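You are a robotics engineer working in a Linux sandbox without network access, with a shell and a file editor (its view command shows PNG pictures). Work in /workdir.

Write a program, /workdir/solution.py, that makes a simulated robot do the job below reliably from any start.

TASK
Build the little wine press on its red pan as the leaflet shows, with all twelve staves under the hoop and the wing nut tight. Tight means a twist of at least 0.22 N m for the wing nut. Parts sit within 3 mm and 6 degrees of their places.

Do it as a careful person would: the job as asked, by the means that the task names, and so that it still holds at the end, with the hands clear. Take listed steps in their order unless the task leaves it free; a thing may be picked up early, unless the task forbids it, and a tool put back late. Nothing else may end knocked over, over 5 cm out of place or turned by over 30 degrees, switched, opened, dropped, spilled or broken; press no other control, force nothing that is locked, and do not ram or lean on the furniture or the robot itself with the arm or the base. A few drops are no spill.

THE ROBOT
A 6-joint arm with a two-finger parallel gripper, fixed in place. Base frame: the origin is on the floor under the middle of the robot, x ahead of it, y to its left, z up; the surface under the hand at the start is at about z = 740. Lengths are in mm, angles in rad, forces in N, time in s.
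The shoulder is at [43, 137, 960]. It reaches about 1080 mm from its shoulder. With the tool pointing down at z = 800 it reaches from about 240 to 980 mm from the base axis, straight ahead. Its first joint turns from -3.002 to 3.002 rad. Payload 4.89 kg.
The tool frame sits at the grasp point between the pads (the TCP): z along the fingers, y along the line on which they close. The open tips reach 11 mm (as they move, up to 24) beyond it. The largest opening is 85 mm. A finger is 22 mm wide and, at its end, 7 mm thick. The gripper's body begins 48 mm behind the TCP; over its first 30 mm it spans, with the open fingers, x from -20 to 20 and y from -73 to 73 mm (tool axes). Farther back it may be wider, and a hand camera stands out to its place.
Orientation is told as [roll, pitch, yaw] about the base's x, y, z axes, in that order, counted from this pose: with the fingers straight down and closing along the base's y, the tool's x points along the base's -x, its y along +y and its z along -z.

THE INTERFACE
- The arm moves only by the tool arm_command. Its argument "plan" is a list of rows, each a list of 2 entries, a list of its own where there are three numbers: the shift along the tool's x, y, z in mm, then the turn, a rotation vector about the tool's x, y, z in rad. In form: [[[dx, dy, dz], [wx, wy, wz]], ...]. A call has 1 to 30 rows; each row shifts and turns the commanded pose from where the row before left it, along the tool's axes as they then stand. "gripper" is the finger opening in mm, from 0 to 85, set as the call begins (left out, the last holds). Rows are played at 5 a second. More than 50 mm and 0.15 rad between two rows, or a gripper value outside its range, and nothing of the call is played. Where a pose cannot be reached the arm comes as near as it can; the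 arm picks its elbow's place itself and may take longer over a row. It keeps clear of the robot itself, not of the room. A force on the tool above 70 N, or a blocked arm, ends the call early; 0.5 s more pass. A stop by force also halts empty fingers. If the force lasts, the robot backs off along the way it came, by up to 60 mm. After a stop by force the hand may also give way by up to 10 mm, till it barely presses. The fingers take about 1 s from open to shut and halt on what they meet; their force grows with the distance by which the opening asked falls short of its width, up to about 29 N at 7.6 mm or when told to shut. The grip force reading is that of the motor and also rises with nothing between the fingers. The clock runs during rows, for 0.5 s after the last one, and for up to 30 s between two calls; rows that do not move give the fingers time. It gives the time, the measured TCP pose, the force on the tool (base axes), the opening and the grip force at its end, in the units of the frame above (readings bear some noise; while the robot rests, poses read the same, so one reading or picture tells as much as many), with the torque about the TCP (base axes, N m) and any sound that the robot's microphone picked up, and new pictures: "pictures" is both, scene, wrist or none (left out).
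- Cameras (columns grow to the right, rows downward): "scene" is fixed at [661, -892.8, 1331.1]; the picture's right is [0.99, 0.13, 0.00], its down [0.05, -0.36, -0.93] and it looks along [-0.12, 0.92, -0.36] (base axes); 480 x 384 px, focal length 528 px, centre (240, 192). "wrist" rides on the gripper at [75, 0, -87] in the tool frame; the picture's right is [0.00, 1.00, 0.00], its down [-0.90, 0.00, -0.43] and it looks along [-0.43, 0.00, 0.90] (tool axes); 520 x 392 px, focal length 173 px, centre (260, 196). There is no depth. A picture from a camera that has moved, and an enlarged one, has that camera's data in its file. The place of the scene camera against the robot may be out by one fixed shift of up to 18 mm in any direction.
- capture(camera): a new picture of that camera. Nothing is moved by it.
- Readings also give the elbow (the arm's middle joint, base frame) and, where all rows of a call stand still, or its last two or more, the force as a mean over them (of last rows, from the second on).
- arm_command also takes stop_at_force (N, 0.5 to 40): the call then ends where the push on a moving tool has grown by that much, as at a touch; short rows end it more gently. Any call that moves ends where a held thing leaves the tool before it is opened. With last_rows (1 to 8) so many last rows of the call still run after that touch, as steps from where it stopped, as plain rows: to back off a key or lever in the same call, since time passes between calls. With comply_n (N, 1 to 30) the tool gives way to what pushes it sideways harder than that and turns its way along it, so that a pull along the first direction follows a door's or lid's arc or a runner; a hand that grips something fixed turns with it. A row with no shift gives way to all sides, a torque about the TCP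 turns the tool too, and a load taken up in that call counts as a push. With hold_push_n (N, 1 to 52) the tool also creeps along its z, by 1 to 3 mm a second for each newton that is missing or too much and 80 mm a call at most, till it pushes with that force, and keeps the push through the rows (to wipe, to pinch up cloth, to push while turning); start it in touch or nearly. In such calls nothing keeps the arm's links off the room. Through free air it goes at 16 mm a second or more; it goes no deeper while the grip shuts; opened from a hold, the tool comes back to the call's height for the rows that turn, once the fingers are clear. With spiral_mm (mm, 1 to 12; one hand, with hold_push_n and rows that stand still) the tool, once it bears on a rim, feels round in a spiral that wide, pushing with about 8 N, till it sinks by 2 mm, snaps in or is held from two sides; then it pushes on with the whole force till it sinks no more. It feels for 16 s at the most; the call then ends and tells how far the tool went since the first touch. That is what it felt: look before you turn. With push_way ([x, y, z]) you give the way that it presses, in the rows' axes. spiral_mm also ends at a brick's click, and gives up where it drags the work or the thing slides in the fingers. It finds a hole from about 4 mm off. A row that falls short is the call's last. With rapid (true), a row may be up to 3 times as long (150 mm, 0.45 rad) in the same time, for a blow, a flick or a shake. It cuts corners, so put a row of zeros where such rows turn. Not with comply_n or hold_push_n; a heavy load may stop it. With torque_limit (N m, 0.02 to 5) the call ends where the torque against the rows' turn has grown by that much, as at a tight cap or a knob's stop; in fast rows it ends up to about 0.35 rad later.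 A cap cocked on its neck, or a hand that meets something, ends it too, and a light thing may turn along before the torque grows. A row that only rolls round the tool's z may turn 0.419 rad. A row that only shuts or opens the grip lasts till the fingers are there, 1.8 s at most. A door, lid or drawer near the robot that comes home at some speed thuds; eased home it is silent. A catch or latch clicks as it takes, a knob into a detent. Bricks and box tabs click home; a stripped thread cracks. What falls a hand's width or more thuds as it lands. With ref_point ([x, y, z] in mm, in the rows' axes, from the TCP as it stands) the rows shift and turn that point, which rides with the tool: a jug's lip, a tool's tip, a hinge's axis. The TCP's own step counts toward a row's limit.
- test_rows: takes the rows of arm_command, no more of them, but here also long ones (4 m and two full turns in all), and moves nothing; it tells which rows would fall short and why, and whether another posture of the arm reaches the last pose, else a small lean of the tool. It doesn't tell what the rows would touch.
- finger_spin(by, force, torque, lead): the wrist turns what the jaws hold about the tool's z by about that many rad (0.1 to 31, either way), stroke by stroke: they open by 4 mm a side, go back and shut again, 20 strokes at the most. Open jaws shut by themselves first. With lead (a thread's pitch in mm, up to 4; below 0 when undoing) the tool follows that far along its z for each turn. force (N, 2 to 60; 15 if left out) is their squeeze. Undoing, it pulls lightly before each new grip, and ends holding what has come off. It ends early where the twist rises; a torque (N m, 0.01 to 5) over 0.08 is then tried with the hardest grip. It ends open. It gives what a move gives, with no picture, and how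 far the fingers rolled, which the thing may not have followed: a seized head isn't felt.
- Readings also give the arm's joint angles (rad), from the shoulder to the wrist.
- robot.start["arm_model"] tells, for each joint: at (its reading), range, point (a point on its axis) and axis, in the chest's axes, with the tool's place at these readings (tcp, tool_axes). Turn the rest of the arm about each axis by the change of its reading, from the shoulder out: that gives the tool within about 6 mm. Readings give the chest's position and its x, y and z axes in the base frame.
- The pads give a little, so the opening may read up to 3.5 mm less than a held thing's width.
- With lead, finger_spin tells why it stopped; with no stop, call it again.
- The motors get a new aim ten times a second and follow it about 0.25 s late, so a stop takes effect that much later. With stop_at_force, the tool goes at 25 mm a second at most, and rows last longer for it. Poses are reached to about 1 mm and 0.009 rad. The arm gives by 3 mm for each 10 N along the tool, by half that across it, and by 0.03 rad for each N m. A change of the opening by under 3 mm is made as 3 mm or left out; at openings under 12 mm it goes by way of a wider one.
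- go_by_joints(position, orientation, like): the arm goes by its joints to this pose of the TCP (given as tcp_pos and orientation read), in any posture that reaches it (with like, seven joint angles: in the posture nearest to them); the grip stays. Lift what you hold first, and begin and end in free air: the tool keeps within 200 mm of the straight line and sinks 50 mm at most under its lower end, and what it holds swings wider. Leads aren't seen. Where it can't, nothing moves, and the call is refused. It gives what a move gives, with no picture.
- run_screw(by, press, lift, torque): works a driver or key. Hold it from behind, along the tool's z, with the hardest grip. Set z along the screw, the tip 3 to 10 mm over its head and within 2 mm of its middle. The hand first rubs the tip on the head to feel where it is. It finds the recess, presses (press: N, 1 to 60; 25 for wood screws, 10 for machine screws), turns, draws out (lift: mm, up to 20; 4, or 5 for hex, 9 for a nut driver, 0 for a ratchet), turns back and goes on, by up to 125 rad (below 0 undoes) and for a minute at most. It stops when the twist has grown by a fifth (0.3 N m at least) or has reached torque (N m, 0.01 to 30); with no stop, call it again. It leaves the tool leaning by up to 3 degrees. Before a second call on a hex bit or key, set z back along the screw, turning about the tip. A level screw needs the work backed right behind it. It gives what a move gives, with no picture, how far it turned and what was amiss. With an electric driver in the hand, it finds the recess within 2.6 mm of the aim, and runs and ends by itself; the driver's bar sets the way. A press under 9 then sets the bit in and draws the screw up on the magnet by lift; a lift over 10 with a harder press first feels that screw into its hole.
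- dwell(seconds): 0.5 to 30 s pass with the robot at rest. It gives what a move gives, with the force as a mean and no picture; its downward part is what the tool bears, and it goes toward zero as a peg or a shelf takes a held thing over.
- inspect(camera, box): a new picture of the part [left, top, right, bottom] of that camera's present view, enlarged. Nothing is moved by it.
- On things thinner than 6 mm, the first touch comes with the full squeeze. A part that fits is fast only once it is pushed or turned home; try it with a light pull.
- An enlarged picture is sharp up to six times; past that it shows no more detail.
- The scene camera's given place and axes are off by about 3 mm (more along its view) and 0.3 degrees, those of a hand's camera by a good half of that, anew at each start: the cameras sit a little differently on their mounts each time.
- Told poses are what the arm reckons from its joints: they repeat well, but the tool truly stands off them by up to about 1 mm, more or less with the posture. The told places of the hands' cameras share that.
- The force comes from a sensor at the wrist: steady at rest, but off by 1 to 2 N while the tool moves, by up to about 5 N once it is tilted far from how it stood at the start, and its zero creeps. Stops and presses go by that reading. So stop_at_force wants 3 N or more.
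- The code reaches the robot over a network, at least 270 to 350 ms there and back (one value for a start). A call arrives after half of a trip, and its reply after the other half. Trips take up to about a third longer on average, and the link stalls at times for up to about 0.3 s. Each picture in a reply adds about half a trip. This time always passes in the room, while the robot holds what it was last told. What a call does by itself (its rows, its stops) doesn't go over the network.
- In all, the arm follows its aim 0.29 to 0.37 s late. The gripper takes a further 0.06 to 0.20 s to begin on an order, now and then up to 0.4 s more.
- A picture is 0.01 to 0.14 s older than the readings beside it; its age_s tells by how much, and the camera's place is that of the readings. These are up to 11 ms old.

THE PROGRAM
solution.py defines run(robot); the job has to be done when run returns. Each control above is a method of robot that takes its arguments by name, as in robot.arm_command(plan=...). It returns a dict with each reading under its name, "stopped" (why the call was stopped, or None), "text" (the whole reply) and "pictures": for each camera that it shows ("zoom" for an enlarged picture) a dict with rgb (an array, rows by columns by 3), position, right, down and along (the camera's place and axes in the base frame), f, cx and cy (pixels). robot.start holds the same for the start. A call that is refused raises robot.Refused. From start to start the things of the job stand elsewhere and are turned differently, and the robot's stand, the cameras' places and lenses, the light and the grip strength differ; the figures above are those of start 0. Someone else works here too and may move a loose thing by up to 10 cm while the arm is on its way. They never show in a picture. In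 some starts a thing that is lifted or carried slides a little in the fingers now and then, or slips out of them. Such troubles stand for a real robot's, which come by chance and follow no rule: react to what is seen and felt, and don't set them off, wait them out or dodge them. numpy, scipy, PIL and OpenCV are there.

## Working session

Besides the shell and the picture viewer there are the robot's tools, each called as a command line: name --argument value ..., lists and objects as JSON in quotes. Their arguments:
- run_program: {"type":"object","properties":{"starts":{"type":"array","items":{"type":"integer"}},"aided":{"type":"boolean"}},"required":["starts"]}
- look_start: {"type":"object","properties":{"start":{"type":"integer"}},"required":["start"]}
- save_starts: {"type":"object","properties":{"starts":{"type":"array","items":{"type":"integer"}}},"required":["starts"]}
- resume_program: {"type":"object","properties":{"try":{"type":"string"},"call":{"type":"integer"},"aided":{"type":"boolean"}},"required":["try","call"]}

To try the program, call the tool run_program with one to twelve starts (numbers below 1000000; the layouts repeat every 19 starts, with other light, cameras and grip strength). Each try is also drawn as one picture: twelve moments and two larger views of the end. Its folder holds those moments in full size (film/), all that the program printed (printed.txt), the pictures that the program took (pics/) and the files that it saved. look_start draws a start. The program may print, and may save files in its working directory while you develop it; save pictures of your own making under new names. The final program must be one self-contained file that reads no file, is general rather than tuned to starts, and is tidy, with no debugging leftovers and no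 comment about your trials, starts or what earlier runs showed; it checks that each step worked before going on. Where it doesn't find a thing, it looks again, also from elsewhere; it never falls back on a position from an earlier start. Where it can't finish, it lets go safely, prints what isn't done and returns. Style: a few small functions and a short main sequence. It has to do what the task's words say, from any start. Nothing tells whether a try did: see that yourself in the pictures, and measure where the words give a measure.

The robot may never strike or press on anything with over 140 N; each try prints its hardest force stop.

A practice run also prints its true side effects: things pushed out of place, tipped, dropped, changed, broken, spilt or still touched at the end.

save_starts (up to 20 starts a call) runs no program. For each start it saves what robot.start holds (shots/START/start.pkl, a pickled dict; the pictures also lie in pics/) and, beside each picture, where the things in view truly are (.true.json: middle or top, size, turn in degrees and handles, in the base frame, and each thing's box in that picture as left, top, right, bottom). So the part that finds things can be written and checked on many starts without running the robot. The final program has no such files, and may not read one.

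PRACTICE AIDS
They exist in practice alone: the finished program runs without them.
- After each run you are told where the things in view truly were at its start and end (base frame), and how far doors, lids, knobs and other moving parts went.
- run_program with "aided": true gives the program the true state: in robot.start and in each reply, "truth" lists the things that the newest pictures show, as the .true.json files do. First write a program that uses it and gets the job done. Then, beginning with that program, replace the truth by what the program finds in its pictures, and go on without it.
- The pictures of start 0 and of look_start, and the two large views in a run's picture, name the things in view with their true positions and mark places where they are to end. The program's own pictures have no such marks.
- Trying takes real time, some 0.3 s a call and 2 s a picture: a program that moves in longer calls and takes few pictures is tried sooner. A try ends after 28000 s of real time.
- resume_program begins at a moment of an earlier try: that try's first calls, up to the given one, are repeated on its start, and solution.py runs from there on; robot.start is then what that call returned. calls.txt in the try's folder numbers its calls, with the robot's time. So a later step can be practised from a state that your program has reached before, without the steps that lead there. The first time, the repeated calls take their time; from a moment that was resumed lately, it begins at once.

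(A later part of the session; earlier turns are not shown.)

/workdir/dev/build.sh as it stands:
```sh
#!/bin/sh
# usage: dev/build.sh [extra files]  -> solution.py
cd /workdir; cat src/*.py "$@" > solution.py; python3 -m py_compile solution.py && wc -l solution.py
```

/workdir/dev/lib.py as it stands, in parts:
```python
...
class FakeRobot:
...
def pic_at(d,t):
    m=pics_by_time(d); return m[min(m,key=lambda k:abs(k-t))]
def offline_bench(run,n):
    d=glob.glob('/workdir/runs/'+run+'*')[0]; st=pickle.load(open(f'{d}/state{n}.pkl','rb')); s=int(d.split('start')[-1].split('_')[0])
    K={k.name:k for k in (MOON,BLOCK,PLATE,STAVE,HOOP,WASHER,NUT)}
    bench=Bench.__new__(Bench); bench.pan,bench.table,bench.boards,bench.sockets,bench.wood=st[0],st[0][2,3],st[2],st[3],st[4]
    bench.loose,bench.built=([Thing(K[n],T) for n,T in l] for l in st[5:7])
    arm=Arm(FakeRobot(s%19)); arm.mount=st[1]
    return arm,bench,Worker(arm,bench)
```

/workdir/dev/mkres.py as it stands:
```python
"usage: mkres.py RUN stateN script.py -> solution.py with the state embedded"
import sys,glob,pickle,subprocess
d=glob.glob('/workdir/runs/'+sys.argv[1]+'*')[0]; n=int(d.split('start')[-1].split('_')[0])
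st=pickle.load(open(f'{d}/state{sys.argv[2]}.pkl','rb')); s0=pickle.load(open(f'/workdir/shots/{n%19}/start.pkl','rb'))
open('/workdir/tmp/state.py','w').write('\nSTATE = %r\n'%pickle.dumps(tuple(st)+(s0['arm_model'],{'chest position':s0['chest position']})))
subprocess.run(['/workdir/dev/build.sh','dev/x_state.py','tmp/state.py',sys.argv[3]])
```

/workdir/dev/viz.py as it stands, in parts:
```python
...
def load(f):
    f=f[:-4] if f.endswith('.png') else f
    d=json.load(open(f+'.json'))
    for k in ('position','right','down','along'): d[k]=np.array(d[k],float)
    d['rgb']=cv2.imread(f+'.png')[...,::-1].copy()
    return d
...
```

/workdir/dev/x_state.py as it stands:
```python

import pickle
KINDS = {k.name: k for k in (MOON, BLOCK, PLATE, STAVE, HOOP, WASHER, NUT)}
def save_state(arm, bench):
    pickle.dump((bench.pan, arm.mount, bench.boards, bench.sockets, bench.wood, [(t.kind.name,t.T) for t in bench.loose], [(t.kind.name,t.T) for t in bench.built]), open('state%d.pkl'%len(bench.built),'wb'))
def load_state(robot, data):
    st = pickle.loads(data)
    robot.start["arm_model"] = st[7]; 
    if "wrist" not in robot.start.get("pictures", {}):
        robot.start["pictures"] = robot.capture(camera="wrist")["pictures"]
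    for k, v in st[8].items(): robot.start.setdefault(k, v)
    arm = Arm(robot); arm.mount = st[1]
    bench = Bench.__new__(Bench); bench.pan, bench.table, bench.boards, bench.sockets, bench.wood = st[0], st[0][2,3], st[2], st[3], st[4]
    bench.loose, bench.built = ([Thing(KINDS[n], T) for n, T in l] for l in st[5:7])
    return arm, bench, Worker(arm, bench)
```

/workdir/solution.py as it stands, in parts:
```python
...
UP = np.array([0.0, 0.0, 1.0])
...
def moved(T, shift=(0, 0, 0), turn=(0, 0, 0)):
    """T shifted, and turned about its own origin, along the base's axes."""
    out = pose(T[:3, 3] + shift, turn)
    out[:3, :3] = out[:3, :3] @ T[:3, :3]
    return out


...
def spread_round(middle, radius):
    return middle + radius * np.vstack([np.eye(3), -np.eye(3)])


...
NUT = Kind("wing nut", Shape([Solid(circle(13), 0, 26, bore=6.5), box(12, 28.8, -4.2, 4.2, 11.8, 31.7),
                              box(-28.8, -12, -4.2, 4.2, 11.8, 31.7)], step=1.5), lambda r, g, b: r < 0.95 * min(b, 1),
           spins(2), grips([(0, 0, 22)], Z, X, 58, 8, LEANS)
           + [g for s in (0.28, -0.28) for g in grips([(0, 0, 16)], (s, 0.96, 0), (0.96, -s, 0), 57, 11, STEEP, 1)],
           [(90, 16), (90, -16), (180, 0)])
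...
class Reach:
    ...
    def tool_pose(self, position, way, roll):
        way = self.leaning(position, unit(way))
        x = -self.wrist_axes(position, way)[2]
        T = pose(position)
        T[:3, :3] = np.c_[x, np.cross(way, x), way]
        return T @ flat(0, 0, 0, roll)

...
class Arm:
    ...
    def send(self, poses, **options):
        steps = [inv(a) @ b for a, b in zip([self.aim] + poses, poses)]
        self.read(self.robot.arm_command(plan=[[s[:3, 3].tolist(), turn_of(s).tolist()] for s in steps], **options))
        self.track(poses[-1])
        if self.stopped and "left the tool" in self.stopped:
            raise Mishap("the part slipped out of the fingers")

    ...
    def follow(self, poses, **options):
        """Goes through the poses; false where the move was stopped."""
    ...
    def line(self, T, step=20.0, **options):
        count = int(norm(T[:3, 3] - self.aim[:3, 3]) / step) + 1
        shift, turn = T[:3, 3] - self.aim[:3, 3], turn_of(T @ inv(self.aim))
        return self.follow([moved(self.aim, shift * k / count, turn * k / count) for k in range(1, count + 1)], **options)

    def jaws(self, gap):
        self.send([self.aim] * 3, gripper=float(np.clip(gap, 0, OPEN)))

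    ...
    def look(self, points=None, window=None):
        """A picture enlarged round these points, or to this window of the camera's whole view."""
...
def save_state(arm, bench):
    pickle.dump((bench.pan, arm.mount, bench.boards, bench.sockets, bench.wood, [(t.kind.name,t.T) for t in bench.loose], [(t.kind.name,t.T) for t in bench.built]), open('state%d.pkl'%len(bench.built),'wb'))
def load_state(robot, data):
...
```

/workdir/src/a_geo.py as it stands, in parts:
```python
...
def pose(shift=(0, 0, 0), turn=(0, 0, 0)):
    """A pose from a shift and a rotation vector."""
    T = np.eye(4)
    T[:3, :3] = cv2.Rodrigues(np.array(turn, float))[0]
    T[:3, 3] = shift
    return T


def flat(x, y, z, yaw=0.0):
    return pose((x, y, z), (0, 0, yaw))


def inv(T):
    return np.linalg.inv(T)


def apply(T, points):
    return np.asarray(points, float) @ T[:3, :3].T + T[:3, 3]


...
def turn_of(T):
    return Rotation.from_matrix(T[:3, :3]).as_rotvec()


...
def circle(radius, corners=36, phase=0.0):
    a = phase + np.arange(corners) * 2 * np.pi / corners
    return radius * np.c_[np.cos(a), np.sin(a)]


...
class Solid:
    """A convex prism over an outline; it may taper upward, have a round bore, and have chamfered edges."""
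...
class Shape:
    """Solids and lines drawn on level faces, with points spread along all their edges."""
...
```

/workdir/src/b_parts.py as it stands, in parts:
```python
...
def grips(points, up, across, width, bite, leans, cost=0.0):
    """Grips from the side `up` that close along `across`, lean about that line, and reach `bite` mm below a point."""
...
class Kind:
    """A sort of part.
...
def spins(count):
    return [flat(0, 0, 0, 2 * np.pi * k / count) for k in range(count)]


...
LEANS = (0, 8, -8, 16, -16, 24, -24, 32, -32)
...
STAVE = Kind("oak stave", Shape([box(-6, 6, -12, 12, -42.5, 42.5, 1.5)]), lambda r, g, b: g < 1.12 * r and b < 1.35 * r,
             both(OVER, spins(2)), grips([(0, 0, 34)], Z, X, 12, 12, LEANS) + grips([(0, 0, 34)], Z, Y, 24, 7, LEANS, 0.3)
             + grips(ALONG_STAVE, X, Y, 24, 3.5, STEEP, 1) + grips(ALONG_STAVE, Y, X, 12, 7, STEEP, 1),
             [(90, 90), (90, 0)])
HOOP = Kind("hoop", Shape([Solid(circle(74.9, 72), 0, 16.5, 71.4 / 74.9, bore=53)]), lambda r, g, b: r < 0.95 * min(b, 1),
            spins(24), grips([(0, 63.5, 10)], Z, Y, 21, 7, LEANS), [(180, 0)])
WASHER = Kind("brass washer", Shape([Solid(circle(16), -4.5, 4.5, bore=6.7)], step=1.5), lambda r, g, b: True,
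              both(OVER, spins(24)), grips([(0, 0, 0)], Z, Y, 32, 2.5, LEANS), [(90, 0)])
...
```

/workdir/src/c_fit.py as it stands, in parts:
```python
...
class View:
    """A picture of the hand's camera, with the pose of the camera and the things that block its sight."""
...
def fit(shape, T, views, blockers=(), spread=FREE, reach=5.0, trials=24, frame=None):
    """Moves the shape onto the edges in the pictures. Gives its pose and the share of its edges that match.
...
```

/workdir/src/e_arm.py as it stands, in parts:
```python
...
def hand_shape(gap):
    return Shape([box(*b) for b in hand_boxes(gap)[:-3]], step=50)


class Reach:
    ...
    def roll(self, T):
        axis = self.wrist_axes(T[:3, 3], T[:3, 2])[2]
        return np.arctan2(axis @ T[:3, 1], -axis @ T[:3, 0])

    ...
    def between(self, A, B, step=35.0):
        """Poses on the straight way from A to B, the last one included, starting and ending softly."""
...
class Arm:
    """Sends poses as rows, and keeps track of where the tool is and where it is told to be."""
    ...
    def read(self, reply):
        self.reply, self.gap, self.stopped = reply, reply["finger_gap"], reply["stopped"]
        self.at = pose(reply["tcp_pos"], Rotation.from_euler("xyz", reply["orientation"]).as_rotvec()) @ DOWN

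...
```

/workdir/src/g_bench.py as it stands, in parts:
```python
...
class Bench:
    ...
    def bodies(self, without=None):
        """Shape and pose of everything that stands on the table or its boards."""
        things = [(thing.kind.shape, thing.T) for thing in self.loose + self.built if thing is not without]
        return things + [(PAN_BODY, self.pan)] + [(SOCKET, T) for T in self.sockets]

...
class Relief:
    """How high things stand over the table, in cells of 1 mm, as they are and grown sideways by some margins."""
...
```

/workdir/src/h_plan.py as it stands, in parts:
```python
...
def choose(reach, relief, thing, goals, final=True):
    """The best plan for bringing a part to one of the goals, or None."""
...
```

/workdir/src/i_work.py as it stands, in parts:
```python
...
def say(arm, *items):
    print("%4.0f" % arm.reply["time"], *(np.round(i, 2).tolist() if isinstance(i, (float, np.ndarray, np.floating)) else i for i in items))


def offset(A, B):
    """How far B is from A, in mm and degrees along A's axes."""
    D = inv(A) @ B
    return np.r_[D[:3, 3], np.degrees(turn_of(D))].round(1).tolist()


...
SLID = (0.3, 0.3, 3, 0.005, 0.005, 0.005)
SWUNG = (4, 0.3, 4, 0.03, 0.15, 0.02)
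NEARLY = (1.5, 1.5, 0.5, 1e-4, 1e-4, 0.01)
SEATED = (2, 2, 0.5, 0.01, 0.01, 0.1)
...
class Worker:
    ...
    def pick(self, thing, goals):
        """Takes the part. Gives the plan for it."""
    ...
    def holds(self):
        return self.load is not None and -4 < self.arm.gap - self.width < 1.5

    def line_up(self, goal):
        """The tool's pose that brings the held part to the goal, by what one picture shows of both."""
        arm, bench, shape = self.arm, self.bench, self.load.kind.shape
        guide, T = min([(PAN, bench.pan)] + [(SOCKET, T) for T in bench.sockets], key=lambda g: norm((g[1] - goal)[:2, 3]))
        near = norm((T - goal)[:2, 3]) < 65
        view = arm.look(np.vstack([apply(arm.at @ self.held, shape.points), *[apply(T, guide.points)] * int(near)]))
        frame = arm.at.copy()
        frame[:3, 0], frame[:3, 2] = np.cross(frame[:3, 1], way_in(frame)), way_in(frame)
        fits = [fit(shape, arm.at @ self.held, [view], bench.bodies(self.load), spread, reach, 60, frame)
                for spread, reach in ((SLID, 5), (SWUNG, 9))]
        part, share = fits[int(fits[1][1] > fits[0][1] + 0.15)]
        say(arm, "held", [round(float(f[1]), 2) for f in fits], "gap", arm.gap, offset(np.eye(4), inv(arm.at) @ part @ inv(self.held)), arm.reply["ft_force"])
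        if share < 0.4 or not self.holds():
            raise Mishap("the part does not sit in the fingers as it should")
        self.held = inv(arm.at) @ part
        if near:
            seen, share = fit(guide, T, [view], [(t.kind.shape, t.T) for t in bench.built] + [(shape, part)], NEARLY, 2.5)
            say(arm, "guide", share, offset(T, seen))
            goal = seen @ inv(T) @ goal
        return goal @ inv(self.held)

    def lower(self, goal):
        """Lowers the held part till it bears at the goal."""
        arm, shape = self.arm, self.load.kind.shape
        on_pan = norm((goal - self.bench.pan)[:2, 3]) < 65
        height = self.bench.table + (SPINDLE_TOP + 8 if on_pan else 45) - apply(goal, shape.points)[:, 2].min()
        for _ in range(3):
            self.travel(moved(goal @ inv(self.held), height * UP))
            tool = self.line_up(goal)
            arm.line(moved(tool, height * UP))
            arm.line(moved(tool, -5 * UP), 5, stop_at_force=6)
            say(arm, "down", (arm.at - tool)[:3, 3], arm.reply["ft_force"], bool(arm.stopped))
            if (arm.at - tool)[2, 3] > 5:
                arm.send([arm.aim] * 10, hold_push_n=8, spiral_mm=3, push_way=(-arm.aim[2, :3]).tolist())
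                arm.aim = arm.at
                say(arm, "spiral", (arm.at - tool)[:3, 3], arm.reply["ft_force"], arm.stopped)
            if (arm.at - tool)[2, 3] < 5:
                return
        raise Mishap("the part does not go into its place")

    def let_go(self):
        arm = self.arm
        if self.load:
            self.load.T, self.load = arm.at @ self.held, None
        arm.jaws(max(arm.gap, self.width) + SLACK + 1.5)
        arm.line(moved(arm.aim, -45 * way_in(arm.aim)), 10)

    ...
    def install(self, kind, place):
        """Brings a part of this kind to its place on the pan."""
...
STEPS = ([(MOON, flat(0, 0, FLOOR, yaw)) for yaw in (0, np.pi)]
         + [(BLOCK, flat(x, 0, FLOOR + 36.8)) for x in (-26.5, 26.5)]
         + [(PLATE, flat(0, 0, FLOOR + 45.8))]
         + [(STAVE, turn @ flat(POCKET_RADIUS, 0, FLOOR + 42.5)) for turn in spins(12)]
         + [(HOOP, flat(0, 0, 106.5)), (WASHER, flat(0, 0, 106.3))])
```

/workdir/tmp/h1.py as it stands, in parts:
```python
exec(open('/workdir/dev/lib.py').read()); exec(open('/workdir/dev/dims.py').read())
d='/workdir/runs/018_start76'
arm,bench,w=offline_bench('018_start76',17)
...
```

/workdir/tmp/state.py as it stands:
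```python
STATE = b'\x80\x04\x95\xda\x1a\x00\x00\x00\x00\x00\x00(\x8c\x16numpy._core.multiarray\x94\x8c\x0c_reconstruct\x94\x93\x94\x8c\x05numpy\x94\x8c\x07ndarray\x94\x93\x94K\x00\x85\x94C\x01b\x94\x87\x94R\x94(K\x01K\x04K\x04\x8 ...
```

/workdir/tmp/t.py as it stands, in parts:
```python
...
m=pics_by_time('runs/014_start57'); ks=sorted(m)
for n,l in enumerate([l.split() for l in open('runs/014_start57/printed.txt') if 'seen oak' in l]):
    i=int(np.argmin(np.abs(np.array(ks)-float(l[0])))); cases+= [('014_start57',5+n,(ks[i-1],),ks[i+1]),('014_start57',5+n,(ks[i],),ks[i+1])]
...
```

```bash
cd /workdir && cat > tmp/h2.py <<'E'
exec(open('/workdir/dev/lib.py').read())
for run,n in (('018_start76',76),('018_start39',39)):
    d='/workdir/runs/'+run
    arm,bench,w=offline_bench(run,5); cam=Arm(FakeRobot(n)).camera
    L=[l for l in open(d+'/printed.txt')]
    print(run,offset(np.eye(4),arm.mount), np.degrees(turn_of(arm.mount)).round(2))
    for i,l in enumerate(L):
        if ' held ' in l and ('gap 11.9' in l or 'gap 12' in l):
            t=float(l.split()[0]); p=viz.load(pic_at(d,t)); v=View(p,arm.mount); at=v.told@inv(cam); v=View(p,arm.mount,(hand_shape(12),at))
            g=eval(L[i-1].split(' ',3)[-1].split(' ',1)[-1]) if False else eval(L[i-1][L[i-1].index('['):])
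            held=pose(-np.array(g[:3])*[1,0,1])@inv(STAVE.grips[0].tool)
            out=[]
            for spread,reach in ((SLID,5),((1,0.3,0.5,0.005,0.02,0.005),5),((1,0.5,3,0.01,0.03,0.01),5),(SWUNG,9)):
                T,sh=fit(STAVE.shape,at@held,[v],bench.bodies(),spread,reach,60,at)
                b=apply(inv(at)@T,(0,0,-42.5))-apply(held,(0,0,-42.5)); tp=apply(inv(at)@T,(0,0,42.5))-apply(held,(0,0,42.5))
                out.append('%.2f b%s t%s'%(sh,b.round(1).tolist(),tp[[0]].round(1).tolist()))
            dn=[x for x in L[i:i+4] if ' down ' in x or 'spiral' in x]
            ds=[np.round(at[:3,:3].T@eval(x[x.index('['):x.index(']')+1]),1).tolist() for x in dn]
            print(int(t),' | '.join(out),ds)
E
python3 tmp/h2.py; python3 -c "
import json;d=json.load(open('/workdir/shots/76/pics/000_scene.true.json'));print({k:(v if k!='things' else [ {a:b for a,b in t.items() if a!='box'} for t in v][:3]) for k,v in d.items()})"
```

```text
018_start76 [-0.4, -0.3, 1.2, 0.1, 0.0, -0.3] [ 0.08  0.03 -0.26]
297 0.74 b[0.1, 0.4, 1.2] t[0.0] | 0.73 b[0.7, 0.4, 0.0] t[0.1] | 0.75 b[0.3, 0.5, 1.2] t[-0.1] | 0.75 b[0.6, 0.6, 1.0] t[-1.5] [[-0.2, -0.4, 1.3]]
330 0.69 b[0.1, 0.4, 1.3] t[0.0] | 0.63 b[0.7, 0.4, 0.1] t[0.4] | 0.72 b[0.3, 0.6, 1.1] t[0.0] | 0.64 b[8.7, 0.3, 0.0] t[-0.4] [[-0.2, -0.6, 1.2]]
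360 0.72 b[0.1, 0.3, 1.2] t[0.0] | 0.68 b[0.8, 0.3, 0.1] t[0.3] | 0.73 b[0.5, 0.4, 0.9] t[0.0] | 0.73 b[0.5, 0.4, 1.4] t[-0.5] [[0.1, -0.2, 0.7]]
398 0.71 b[0.2, 0.3, 1.2] t[0.1] | 0.73 b[1.0, 0.4, 0.2] t[0.5] | 0.78 b[0.8, 0.5, 0.9] t[0.1] | 0.78 b[0.7, 0.7, 1.2] t[-0.3] [[-0.3, -0.2, -12.1], [-0.7, 0.2, 2.7]]
444 0.73 b[0.0, 0.5, 0.7] t[0.0] | 0.71 b[0.4, 0.5, 0.1] t[0.3] | 0.78 b[0.1, 0.7, 0.7] t[-0.1] | 0.78 b[-0.0, 0.8, 1.4] t[-0.8] [[-0.3, -1.0, 1.5]]
484 0.70 b[0.2, 0.4, 1.3] t[0.0] | 0.65 b[0.9, 0.3, 0.1] t[0.5] | 0.75 b[0.5, 0.5, 1.2] t[0.0] | 0.74 b[0.5, 0.7, 1.5] t[-0.4] [[-0.6, -0.1, 1.5]]
519 0.75 b[0.1, 0.4, 1.1] t[0.0] | 0.72 b[0.7, 0.4, 0.0] t[0.1] | 0.77 b[0.4, 0.5, 1.0] t[0.0] | 0.73 b[-6.8, 1.2, 0.4] t[-1.3] [[-0.9, -0.2, 0.7]]
551 0.79 b[0.1, 0.3, 1.5] t[0.0] | 0.74 b[0.8, 0.3, 0.1] t[0.3] | 0.80 b[0.4, 0.4, 1.4] t[0.0] | 0.81 b[0.3, 0.5, 1.7] t[-0.4] [[-0.6, -0.2, 0.9]]
582 0.67 b[0.1, 0.4, 1.5] t[0.0] | 0.69 b[0.7, 0.4, 0.0] t[0.1] | 0.70 b[0.3, 0.5, 1.5] t[-0.0] | 0.73 b[0.2, 0.6, 2.0] t[-0.7] [[-0.1, -0.5, 0.8]]
621 0.65 b[0.1, 0.3, 1.1] t[0.0] | 0.62 b[0.7, 0.2, 0.1] t[0.4] | 0.74 b[0.2, 0.7, 1.1] t[-0.1] | 0.77 b[-0.1, 1.0, 2.0] t[-1.1] [[0.0, 0.5, -12.7], [-0.7, 1.1, 1.6]]
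667 0.70 b[0.1, 0.4, 1.2] t[0.0] | 0.68 b[0.7, 0.4, 0.2] t[0.5] | 0.76 b[0.4, 0.7, 1.1] t[-0.0] | 0.77 b[0.3, 0.9, 1.6] t[-0.7] [[-0.5, 0.2, -12.1], [0.2, 1.8, 3.3]]
726 0.70 b[0.2, 0.3, 1.3] t[0.0] | 0.67 b[1.0, 0.4, 0.2] t[0.5] | 0.75 b[0.7, 0.6, 1.1] t[-0.0] | 0.76 b[0.6, 0.8, 1.6] t[-0.6] [[-0.2, -0.2, -12.4], [1.4, 0.8, 3.7]]
018_start39 [0.5, 0.5, 1.9, -0.1, 0.1, 0.1] [-0.07  0.05  0.1 ]
308 0.66 b[-0.0, -0.1, -0.4] t[-0.0] | 0.65 b[-0.3, -0.1, -0.1] t[-0.5] | 0.68 b[0.1, -0.1, -0.9] t[-0.1] | 0.68 b[0.1, -0.2, -0.5] t[-0.6] [[-0.0, 0.0, 3.0]]
339 0.57 b[-0.3, 0.2, 0.4] t[-0.1] | 0.61 b[-0.5, 0.2, 0.1] t[0.2] | 0.66 b[-0.9, 0.4, 0.8] t[-0.1] | 0.68 b[-0.9, 0.7, 0.9] t[-0.2] [[-0.1, -0.1, 1.3]]
378 0.61 b[-0.0, 0.1, 0.4] t[-0.0] | 0.61 b[-0.1, 0.1, 0.1] t[0.1] | 0.61 b[-1.0, 0.1, 0.6] t[-0.2] | 0.66 b[2.7, 0.3, 1.2] t[-1.5] [[0.8, 0.2, 2.5]]
415 0.64 b[-0.1, 0.0, -0.7] t[-0.0] | 0.66 b[-0.5, 0.0, -0.1] t[-0.3] | 0.66 b[-0.4, 0.0, -0.3] t[-0.1] | 0.66 b[-0.5, -0.1, -0.0] t[-0.6] [[-0.5, 0.3, 1.8]]
449 0.69 b[-0.1, -0.0, -0.6] t[-0.0] | 0.69 b[-0.4, -0.0, -0.1] t[-0.3] | 0.69 b[-0.2, -0.0, -0.5] t[-0.0] | 0.70 b[-0.2, -0.1, -0.7] t[0.2] [[-0.2, -0.7, 1.0]]
488 0.67 b[-0.0, 0.6, 2.9] t[0.0] | 0.63 b[-0.8, 0.6, 0.0] t[-0.3] | 0.73 b[-0.8, 0.9, 2.9] t[0.1] | 0.78 b[-7.2, 0.9, 1.0] t[0.5] [[1.9, -0.2, -13.3], [-2.4, 0.8, 1.7]]
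539 0.70 b[-0.1, 0.2, -0.1] t[-0.0] | 0.71 b[-0.3, 0.2, 0.0] t[-0.1] | 0.71 b[-0.3, 0.3, 0.0] t[-0.1] | 0.72 b[-0.5, 0.3, 0.7] t[-0.9] [[-0.0, -0.0, -12.1], [0.6, -0.3, 3.0]]
601 0.67 b[-0.1, 0.4, 0.2] t[-0.0] | 0.67 b[-0.3, 0.4, 0.1] t[0.0] | 0.70 b[-0.4, 0.6, 0.5] t[-0.2] | 0.75 b[-0.7, 0.7, 1.4] t[-1.2] [[-0.1, 0.1, -11.7], [1.2, 0.1, 3.3]]
658 0.63 b[-0.1, 0.1, -0.7] t[-0.0] | 0.67 b[-1.0, 0.2, -0.0] t[-0.4] | 0.69 b[-0.9, 0.3, -0.3] t[-0.2] | 0.69 b[-1.2, 0.6, 0.7] t[-1.4] [[-0.6, -0.3, 1.5]]
738 0.56 b[-0.3, 0.3, -3.1] t[-0.1] | 0.61 b[-1.7, 0.3, -0.1] t[-0.8] | 0.65 b[-1.5, 0.6, -0.8] t[-0.3] | 0.65 b[-1.8, 1.0, -0.3] t[-1.1] [[0.2, -0.5, -1.6]]
866 0.73 b[-0.0, 0.2, 1.0] t[-0.0] | 0.70 b[0.3, 0.2, 0.1] t[0.4] | 0.74 b[-0.1, 0.3, 1.0] t[-0.0] | 0.74 b[-0.1, 0.4, 1.4] t[-0.3] [[0.2, -0.1, 0.9]]
{'time_s': 0.0, 'things': [{'name': 'press pan', 'centre': [513.0, 454.0, 810.0], 'size': [194.0, 224.0, 141.0], 'yaw': 129.0, 'tilt': 0, 'foot_top_z': [740.0, 881.0]}, {'name': 'oak stave', 'centre': [276.0, 797.0, 792.0], 'size': [24.0, 12.0, 85.0], 'yaw': -49.0, 'tilt': 0, 'foot_top_z': [750.0, 835.0]}, {'name': 'oak stave', 'centre': [319.0, 748.0, 792.0], 'size': [24.0, 12.0, 85.0], 'yaw': -49.0, 'tilt': 0, 'foot_top_z': [750.0, 835.0]}]}
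```

```bash
cd /workdir && python3 - <<'E'
import re
def sub(f,a,b):
    s=open(f).read(); assert a in s,(f,a); open(f,'w').write(s.replace(a,b))
sub('src/b_parts.py','''HOOP = Kind("hoop", Shape([Solid(circle(74.9, 72), 0, 16.5, 71.4 / 74.9, bore=53)]), lambda r, g, b: r < 0.95 * min(b, 1),
            spins(24), grips([(0, 63.5, 10)], Z, Y, 21, 7, LEANS), [(180, 0)])''',
'''HOOP = Kind("hoop", Shape([Solid(circle(74.9, 72), 0, 14, 72 / 74.9, bore=69), Solid(circle(72, 72), 14, 17, 71.4 / 72, bore=53)]),
            lambda r, g, b: r < 0.95 * min(b, 1), spins(24), grips([(0, 62.2, 10)], Z, Y, 23, 7, LEANS), [(180, 0)])''')
sub('src/i_work.py','-4 < self.arm.gap - self.width < 1.5','-6 < self.arm.gap - self.width < 1.5')
sub('src/i_work.py','SWUNG = (4, 0.3, 4, 0.03, 0.15, 0.02)','SWUNG = (4, 0.3, 4, 0.03, 0.15, 0.02)\nTIPPED = (1, 2, 3, 0.1, 0.05, 0.01)')
sub('src/i_work.py','''for spread, reach in ((SLID, 5), (SWUNG, 9))]
        part, share = fits[int(fits[1][1] > fits[0][1] + 0.15)]''','''for spread, reach in ((SLID, 5), (SWUNG, 9), (TIPPED, 9))]
        part, share = fits[np.argmax([share - 0.15 * (k > 0) for k, (_, share) in enumerate(fits)])]''')
sub('src/i_work.py','(HOOP, flat(0, 0, 106.5))','(HOOP, flat(0, 0, 106))')
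sub('src/i_work.py','for x in (-26.5, 26.5)','for x in (-27.2, 27.2)')
E
cat > tmp/h3.py <<'E'
exec(open('/workdir/dev/lib.py').read())
d='/workdir/runs/018_start76'
arm,bench,w=offline_bench('018_start76',17); cam=Arm(FakeRobot(76)).camera
hoop=[t for t in bench.loose if t.kind is HOOP][0]
print(len(HOOP.shape.points))
p=choose(arm.reach,Relief(bench,hoop),hoop,[bench.pan@STEPS[17][1]]); print(p and (p.cost,arm.reach.roll(p.tool),arm.reach.roll(p.goal@p.grip.tool)))
wa=[t for t in bench.loose if t.kind is WASHER][0]
bench.loose.remove(hoop); hoop.T=bench.pan@STEPS[17][1]; bench.built.append(hoop)
p=choose(arm.reach,Relief(bench,wa),wa,[bench.pan@STEPS[18][1]]); print(p and (p.cost,arm.reach.roll(p.tool),arm.reach.roll(p.goal@p.grip.tool)))
for t,g in ((773.7,None),(797.7,None),(822,None),(846.5,None)):
    p=viz.load(pic_at(d,t)); v=View(p,arm.mount); at=v.told@inv(cam); v=View(p,arm.mount,(hand_shape(19),at))
    for g in HOOP.grips[:2]:
        held=pose((0,0,1.8))@inv(g.tool)
        fs=[fit(HOOP.shape,at@held,[v],(),s,r,60,at) for s,r in ((SLID, 5), (SWUNG, 9), (TIPPED, 9))]
        print(t,[round(f[1],2) for f in fs],offset(np.eye(4),inv(at)@fs[2][0]@inv(held)))
E
python3 tmp/h3.py
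```

```text
1488
(np.float64(0.7519452783923488), np.float64(0.06453372777177352), np.float64(-0.011092752017945063))
(np.float64(0.08045230261792537), np.float64(0.016638563345884268), np.float64(0.14999448815053357))
773.7 [np.float64(0.58), np.float64(0.85), np.float64(0.91)] [-0.1, 1.3, 0.3, 3.3, 0.2, -0.0]
773.7 [np.float64(0.17), np.float64(0.19), np.float64(0.17)] [0.1, -0.4, 1.2, -2.6, 0.2, -0.0]
797.7 [np.float64(0.16), np.float64(0.19), np.float64(0.2)] [-0.2, 0.4, 0.2, -0.3, 1.0, -0.1]
797.7 [np.float64(0.45), np.float64(0.67), np.float64(0.69)] [0.3, -0.6, -0.1, -3.1, 0.6, -0.1]
822 [np.float64(0.16), np.float64(0.18), np.float64(0.18)] [-0.1, 1.5, -0.5, 1.1, -1.3, -0.0]
822 [np.float64(0.41), np.float64(0.66), np.float64(0.68)] [0.3, -0.6, -0.1, -3.5, 1.1, -0.1]
846.5 [np.float64(0.15), np.float64(0.15), np.float64(0.19)] [0.3, 1.6, 0.6, -6.1, 0.5, 0.1]
846.5 [np.float64(0.53), np.float64(0.88), np.float64(0.91)] [0.5, -0.9, -0.1, -3.8, 0.1, -0.2]
```

```bash
cd /workdir && python3 - <<'E'
def sub(f,a,b):
    s=open(f).read(); assert a in s,(f,a); open(f,'w').write(s.replace(a,b))
sub('src/i_work.py','SWUNG = (4, 0.3, 4, 0.03, 0.15, 0.02)\nTIPPED = (1, 2, 3, 0.1, 0.05, 0.01)','SWUNG = (3, 1.5, 4, 0.08, 0.12, 0.02)')
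sub('src/i_work.py','''        fits = [fit(shape, arm.at @ self.held, [view], bench.bodies(self.load), spread, reach, 60, frame)
                for spread, reach in ((SLID, 5), (SWUNG, 9), (TIPPED, 9))]
        part, share = fits[np.argmax([share - 0.15 * (k > 0) for k, (_, share) in enumerate(fits)])]''',
'''        fits = [fit(shape, arm.at @ self.held, [view], bench.bodies(self.load), SLID, 5, 60, frame)]
        for reach in (12, 6):
            fits.append(fit(shape, fits[-1][0], [view], bench.bodies(self.load), SWUNG, reach, 60, frame))
        part, share = fits[2 if fits[2][1] > fits[0][1] + 0.15 else 0]''')
sub('src/i_work.py','''            if (arm.at - tool)[2, 3] > 5:
                arm.send([arm.aim] * 10, hold_push_n=8, spiral_mm=3, push_way=(-arm.aim[2, :3]).tolist())
                arm.aim = arm.at
                say(arm, "spiral", (arm.at - tool)[:3, 3], arm.reply["ft_force"], arm.stopped)
''','''            for feel in ({}, {"spiral_mm": 3}):
                if (arm.at - tool)[2, 3] > 5:
                    arm.send([arm.aim] * 12, hold_push_n=8, push_way=(-arm.aim[2, :3]).tolist(), **feel)
                    arm.aim = arm.at
                    say(arm, "spiral" if feel else "push", (arm.at - tool)[:3, 3], arm.reply["ft_force"], arm.stopped)
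''')
E
cat > tmp/h3.py <<'E'
exec(open('/workdir/dev/lib.py').read())
d='/workdir/runs/018_start76'
arm,bench,w=offline_bench('018_start76',17); cam=Arm(FakeRobot(76)).camera
for t,g in ((773.7,0),(797.7,1),(822,1),(846.5,1),(871,1),(895,1),(920,1),(944,1)):
    p=viz.load(pic_at(d,t)); v=View(p,arm.mount); at=v.told@inv(cam); v=View(p,arm.mount,(hand_shape(19),at))
    held=pose((0,0,1.8))@inv(HOOP.grips[g].tool)
    fs=[fit(HOOP.shape,at@held,[v],(),SLID,5,60,at)]
    for r in (12,6): fs.append(fit(HOOP.shape,fs[-1][0],[v],(),SWUNG,r,60,at))
    print(t,[round(float(f[1]),2) for f in fs],offset(np.eye(4),inv(at)@fs[2][0]@inv(held)))
E
python3 tmp/h3.py
cat > dev/x_r.py <<'E'

def run(robot):
    arm, bench, w = load_state(robot, STATE)
    for kind, place in STEPS[len(bench.built):]:
        w.install(kind, place)
        save_state(arm, bench)
    nut_test(robot, arm, bench, w)
E
cat > dev/x_nut.py <<'E'

def nut_test(robot, arm, bench, w):
    thing = [t for t in bench.loose if t.kind is NUT][0]
    tool = arm.reach.tool_pose(apply(bench.pan, (0, 0, 160)), -UP, -np.pi/2)
    goal = flat(*apply(bench.pan, (0, 0, 137)), np.arctan2(tool[1,1], tool[0,1]))
    for _ in range(3):
        plan = w.pick(thing, [goal]); w.lower(plan.goal)
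        if plan.final: break
        w.let_go()
    def show(tag): say(arm, tag, "z", arm.at[2,3]-bench.table, "nut z", (arm.at@w.held)[2,3]-bench.table, "roll", arm.reach.roll(arm.at), arm.reply["ft_force"], arm.reply["moment"], arm.gap, arm.stopped, arm.reply.get("sound"))
    def see():
        v = arm.look(spread_round(arm.at[:3,3]+(0,0,-15), 45))
        T, share = fit(NUT.shape, arm.at @ w.held, [v], bench.bodies(thing), (0.5,0.5,3,0.02,0.02,0.1), 5, 60)
        say(arm, "see", share, offset(bench.pan, T))
    show("on"); see()
    if arm.reach.roll(arm.at) > 0:
        arm.jaws(72); see(); arm.follow([arm.aim @ flat(0,0,0,-k*np.pi/10) for k in range(1,11)]); arm.jaws(0)
    for k in range(5):
        arm.send([arm.aim @ flat(0,0,0,k*np.pi/16) for k in range(1,17)], hold_push_n=4, torque_limit=0.3); show("turn")
        arm.aim = arm.at
        if arm.stopped: break
        arm.jaws(72); see()
        arm.send([arm.aim @ flat(0,0,0,-k*np.pi/10) for k in range(1,11)]); arm.jaws(0); show("grip")
    print(arm.reply["text"])
    arm.jaws(72); arm.line(moved(arm.aim, 60*UP))
E
cat dev/x_nut.py dev/x_r.py > tmp/r.py; sed -i 's#shots/{n%19}/start.pkl#shots/{n%19}/start.pkl#' dev/mkres.py; python3 dev/mkres.py 018_start76 17 tmp/r.py; python3 -c "import ast;ast.parse(open('/workdir/solution.py').read())"; sed -n 311,314p runs/018_start76/calls.txt
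```

```text
773.7 [0.58, 0.91, 0.91] [-0.1, 1.3, 0.4, 3.3, 0.2, 0.0]
797.7 [0.45, 0.92, 0.91] [0.5, -1.0, -0.4, -4.4, -0.1, -0.3]
822 [0.41, 0.91, 0.91] [0.5, -1.0, -0.6, -4.7, 0.2, -0.2]
846.5 [0.53, 0.91, 0.91] [0.2, -0.9, -0.1, -3.8, 0.1, -0.5]
871 [0.41, 0.9, 0.9] [0.5, -1.1, -0.6, -4.6, 0.2, -0.2]
895 [0.4, 0.9, 0.9] [0.6, -1.1, -0.6, -4.8, -0.0, -0.3]
920 [0.45, 0.9, 0.9] [0.3, -1.0, -0.5, -4.3, 0.1, -0.2]
944 [0.49, 0.89, 0.89] [0.0, -0.9, -0.3, -4.1, 0.0, -0.2]
1235 solution.py
311 753.4 s arm_command
312 755.2 s arm_command
313 755.6 s inspect
314 759.4 s arm_command
```

resume_program --try "018_start76" --call 313

```text
start 76: the program ran to its end; ended at 898 s after 71 calls; force stops 0; side effects: none; picture: runs/020_start76/film.png
truly, at the start (base frame, mm): press pan middle [513.0, 454.0, 810.0], turned 129.0 degrees; oak stave middle [276.0, 797.0, 792.0], turned -49.0 degrees; oak stave middle [319.0, 748.0, 792.0], turned -49.0 degrees; oak stave middle [362.0, 699.0, 792.0], turned -49.0 degrees; oak stave middle [404.0, 650.0, 792.0], turned -49.0 degrees; oak stave middle [227.0, 754.0, 792.0], turned -49.0 degrees; oak stave middle [270.0, 705.0, 792.0], turned -49.0 degrees; oak stave middle [313.0, 656.0, 792.0], turned -49.0 degrees; oak stave middle [356.0, 607.0, 792.0], turned -49.0 degrees; oak stave middle [178.0, 711.0, 792.0], turned -49.0 degrees; oak stave middle [221.0, 662.0, 792.0], turned -49.0 degrees; oak stave middle [264.0, 613.0, 792.0], turned -49.0 degrees; oak stave middle [307.0, 564.0, 792.0], turned -49.0 degrees; half-moon board middle [545.0, 165.0, 766.0], turned -41.0 degrees; pale block middle [202.0, 599.0, 759.0], turned -171.0 degrees; half-moon board middle [679.0, 32.0, 766.0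], turned 125.0 degrees
truly, at the end (base frame, mm): press pan middle [513.0, 454.0, 810.0], turned 129.0 degrees; oak stave middle [522.0, 501.0, 817.0], turned 159.0 degrees; oak stave middle [557.0, 423.0, 817.0], turned -111.0 degrees; oak stave middle [479.0, 388.0, 817.0], turned 159.0 degrees; oak stave middle [445.0, 466.0, 817.0], turned -111.0 degrees; oak stave middle [548.0, 482.0, 817.0], turned 129.0 degrees; oak stave middle [539.0, 399.0, 817.0], turned -141.0 degrees; oak stave middle [455.0, 407.0, 817.0], turned 129.0 degrees; oak stave middle [463.0, 491.0, 817.0], turned -141.0 degrees; oak stave middle [491.0, 504.0, 817.0], turned -171.0 degrees; oak stave middle [560.0, 454.0, 817.0], turned -81.0 degrees; oak stave middle [510.0, 386.0, 817.0], turned -171.0 degrees; oak stave middle [442.0, 435.0, 817.0], turned -81.0 degrees; half-moon board middle [480.0, 428.0, 791.0], turned 129.0 degrees; pale block middle [518.0, 423.0, 812.0], turned -52.0 degrees; half-moon board middle [521.0, 461.0, 791.0], turned -51.0 degrees
87 [0.1, 0.0, 0.0, -0.8, -2.7, -0.3]
 797 grip 32.1 [-0.0, 0.5, -0.4, 0.0, 0.2, 0.1]
 803 held [0.85, 0.87, 0.87] gap 32.1 [-0.0, -0.0, -0.1, -0.0, -0.0, -0.0] [2.1, -0.3, -0.2]
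 803 guide 0.7 [-0.1, 0.1, 0.5, 0.0, -0.0, -0.1]
 808 down [-0.52, 0.03, -0.84] [1.6, 0.3, 0.8] True
 812 lies 0.95 [-0.6, 0.4, -0.0, -0.0, 0.0, -0.2]
 816 seen wing nut 0.76 [-0.1, 0.1, -0.0, 0.1, 0.5, 0.9]
 816 plan True 0.07 width 58 tilts [0, 0]
 819 last 0.79 [-0.0, 0.0, 0.3, -0.0, 0.0, -0.7]
 825 grip 58.1 [-0.6, -0.2, -0.1, -0.0, 0.0, 0.1]
 831 held [0.76, 0.77, 0.77] gap 58.1 [-0.2, -0.1, 0.2, 0.0, -0.1, -0.0] [2.0, -0.3, -1.1]
 831 guide 0.76 [0.2, 0.0, 0.3, 0.0, -0.0, 0.2]
 834 down [-0.0, 0.75, -4.98] [1.1, -0.3, -1.0] False
 834 on z 165.78 nut z 132.34 roll -1.57 [1.1, -0.3, -1.0] [0.03, 0.19, 0.02] 58.1 None None
 834 see 0.76 [1.0, 0.1, 132.4, 0.2, 0.3, -95.8]
 839 turn z 154.28 nut z 120.84 roll 1.57 [3.1, -4.3, 2.2] [-0.02, 0.27, 0.06] 58.1 None None
 842 see 0.8 [-0.5, 0.1, 120.3, -0.2, -0.2, 83.5]
 847 grip z 152.98 nut z 119.54 roll -1.57 [1.1, -0.3, 0.3] [0.02, 0.16, 0.02] 58.1 None None
 851 turn z 152.28 nut z 118.84 roll 1.56 [2.8, -5.4, 4.6] [0.08, 0.32, 0.05] 58.1 None None
 854 see 0.78 [-0.6, -0.0, 119.3, -0.3, -0.2, 83.6]
 859 grip z 150.78 nut z 117.34 roll -1.57 [1.3, 0.0, 0.3] [-0.04, 0.18, 0.01] 58.1 None None
 863 turn z 149.98 nut z 116.54 roll 1.57 [1.8, -4.4, 2.5] [-0.02, 0.2, 0.06] 58.1 None None
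 865 see 0.77 [-0.6, -0.2, 118.3, -0.2, -0.0, 83.7]
 871 grip z 148.58 nut z 115.14 roll -1.57 [1.5, -0.4, 0.3] [0.01, 0.22, 0.03] 58.1 None None
 875 turn z 147.88 nut z 114.44 roll 1.56 [2.6, -4.3, 1.9] [0.06, 0.29, 0.05] 58.1 None None
 877 see 0.78 [-0.9, 0.1, 117.2, -0.1, -0.1, 83.6]
 882 grip z 146.68 nut z 113.24 roll -1.57 [1.5, -0.8, 0.0] [0.06, 0.27, 0.0] 58.1 None None
 886 turn z 145.88 nut z 112.44 roll 1.57 [2.4, -3.9, 4.7] [-0.04, 0.29, 0.06] 58.1 None None
 889 see 0.78 [-0.7, -0.0, 116.6, -0.2, -0.1, 84.0]
 894 grip z 143.98 nut z 110.54 roll -1.57 [1.5, -0.9, 0.2] [0.07, 0.21, 0.0] 58.1 None None
time: 894.1
tcp_pos: [500.9, 445.3, 883.6]
orientation: [0.0, 0.002, 2.148]
ft_force: [1.5, -0.9, 0.2]
mean force: [1.45, -0.55, 0.04]
moment: [0.07, 0.21, 0.0]
finger_gap: 58.1
grip_force: 25.7
joint angles: [0.576, 0.452, 0.0, 1.705, 2.157, 1.573, -1.573]
elbow: [212.2, 107.1, 1342.1]
joints allow a turn about the tool's z of: [4.538, -1.396]
chest position: [0.1, -0.2, 959.8]
chest axes: [[1.0, 0.0, 0.0], [0.0, 1.0, 0.0], [0.0, 0.0, 1.0]]
```

```bash
cd /workdir && head -12 runs/020_start76/printed.txt; ls runs | tail -3
```

```text
 760 seen hoop 0.84 [0.4, 0.0, 0.2, 0.4, -0.4, 0.2]
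 760 plan True 0.75 width 23 tilts [1, 0]
 764 last 0.91 [-0.1, 0.1, -0.3, -0.4, 0.0, 0.0]
 770 grip 18.4 [-0.1, 0.3, -2.0, -0.5, -0.3, 0.1]
 775 held [0.41, 0.9, 0.9] gap 18.4 [-0.4, 1.4, -0.9, 4.9, 0.6, -0.3] [1.2, -0.3, -1.9]
 775 guide 0.71 [0.0, -0.5, 0.1, 0.0, 0.0, -0.0]
 780 down [0.4, 0.89, 0.04] [1.7, -0.2, -1.6] True
 783 lies 0.92 [1.1, 0.8, 0.1, -0.0, -0.1, -0.0]
 788 seen brass washer 0.9 [0.3, -0.0, 0.0, -1.2, -0.6, 3.5]
 788 plan True 0.08 width 32 tilts [3, 0]
 792 last 0.87 [0.1, 0.0, 0.0, -0.8, -2.7, -0.3]
 797 grip 32.1 [-0.0, 0.5, -0.4, 0.0, 0.2, 0.1]
018_start39
018_start76
020_start76
```

View /workdir/runs/020_start76/film.png

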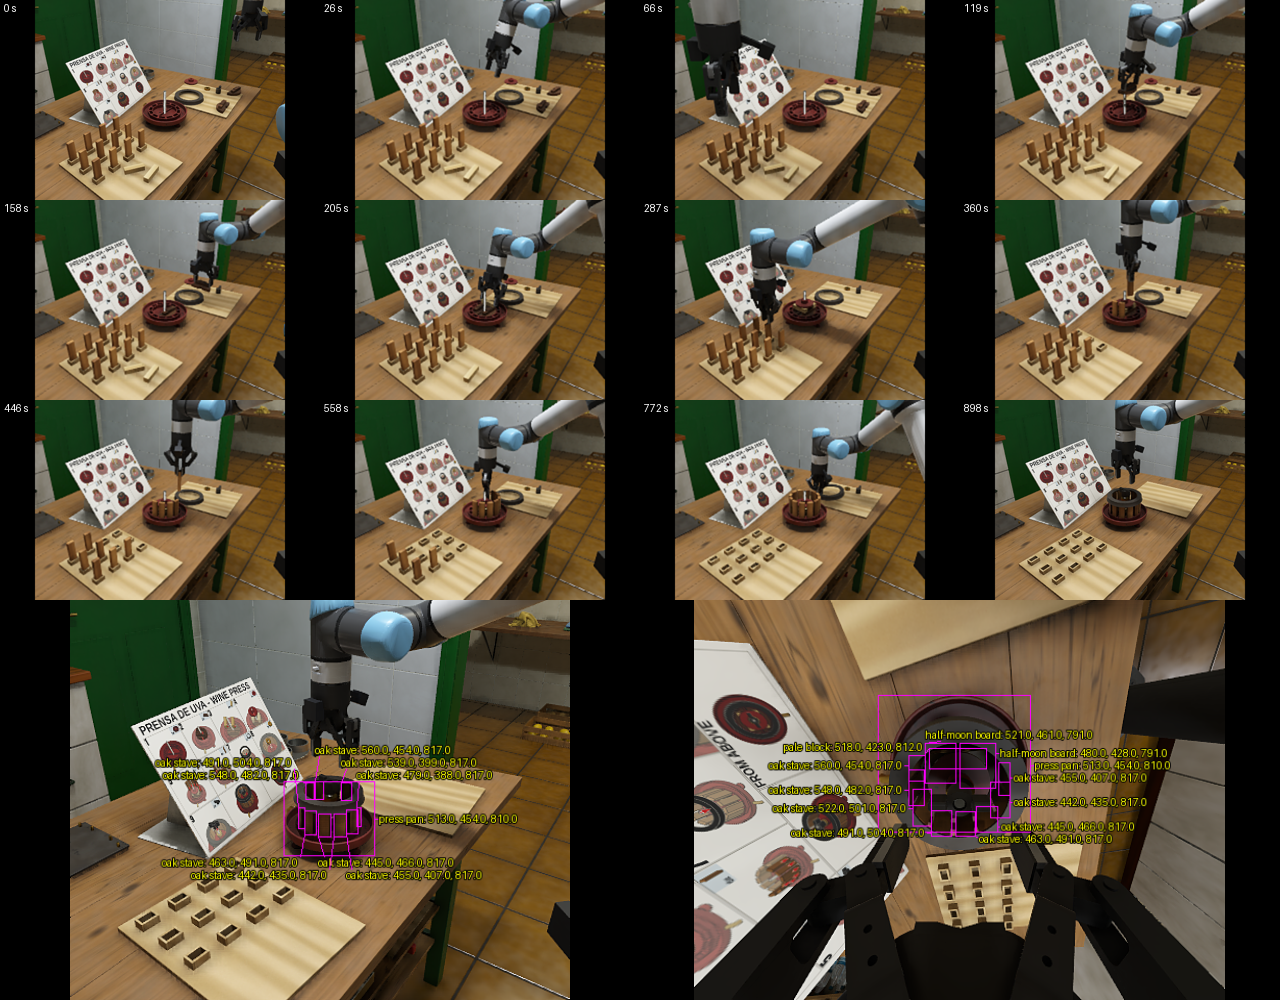

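```bash
cd /workdir && cat > dev/x_nut.py <<'E'

def nut_test(robot, arm, bench, w):
    thing = [t for t in bench.loose if t.kind is NUT][0]
    tool = arm.reach.tool_pose(apply(bench.pan, (0, 0, 160)), -UP, -np.pi/2)
    goal = flat(*apply(bench.pan, (0, 0, 121)), np.arctan2(tool[1,1], tool[0,1]))
    for _ in range(3):
        plan = w.pick(thing, [goal]); w.lower(plan.goal)
        if plan.final: break
        w.let_go()
    def show(tag): say(arm, tag, "nut z", (arm.at@w.held)[2,3]-bench.table, "roll", arm.reach.roll(arm.at), arm.reply["ft_force"], arm.reply["moment"][2], arm.gap, arm.stopped, arm.reply.get("sound"))
    def see():
        v = arm.look(spread_round(arm.at[:3,3]+(0,0,-15), 45))
        T, share = fit(NUT.shape, thing.T, [v], bench.bodies(thing), (0.3,0.3,3,0.005,0.005,0.1), 5, 60)
        say(arm, "see", share, offset(bench.pan, T))
        return T
    show("on")
    for k in range(16):
        z = (arm.at@w.held)[2,3]-bench.table
        if z > 113.5:
            arm.send([arm.aim @ flat(0,0,0,k*np.pi/16) for k in range(1,17)], hold_push_n=3, torque_limit=0.3); show("turn")
        else:
            out = []
            for j in range(20):
                arm.send([arm.aim @ flat(0,0,k/60,k*np.pi/60) for k in range(1,4)] + [arm.aim @ flat(0,0,3/60,3*np.pi/60)]*2)
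                out.append((round(arm.reach.roll(arm.at),2).item(), arm.reply["moment"][2], arm.gap))
                if arm.reply.get("sound") or "crack" in arm.reply["text"]: print(arm.reply["text"])
                if abs(arm.reply["moment"][2]) > 1.6: break
            print(out); show("slow")
            if abs(arm.reply["moment"][2]) > 1.0 : break
        thing.T = arm.at @ w.held
        arm.jaws(72); arm.aim = arm.at
        thing.T = see()
        back = moved(thing.T @ flat(0,0,0,np.pi) @ inv(w.held), (0,0,0))
        arm.follow(arm.reach.between(arm.aim, back)); arm.jaws(0)
    print(arm.reply["text"])
    arm.jaws(72); see(); arm.line(moved(arm.aim, 60*UP))
E
cat dev/x_nut.py dev/x_r.py > tmp/r.py; python3 dev/mkres.py 018_start76 17 tmp/r.py
```

```text
1246 solution.py
```

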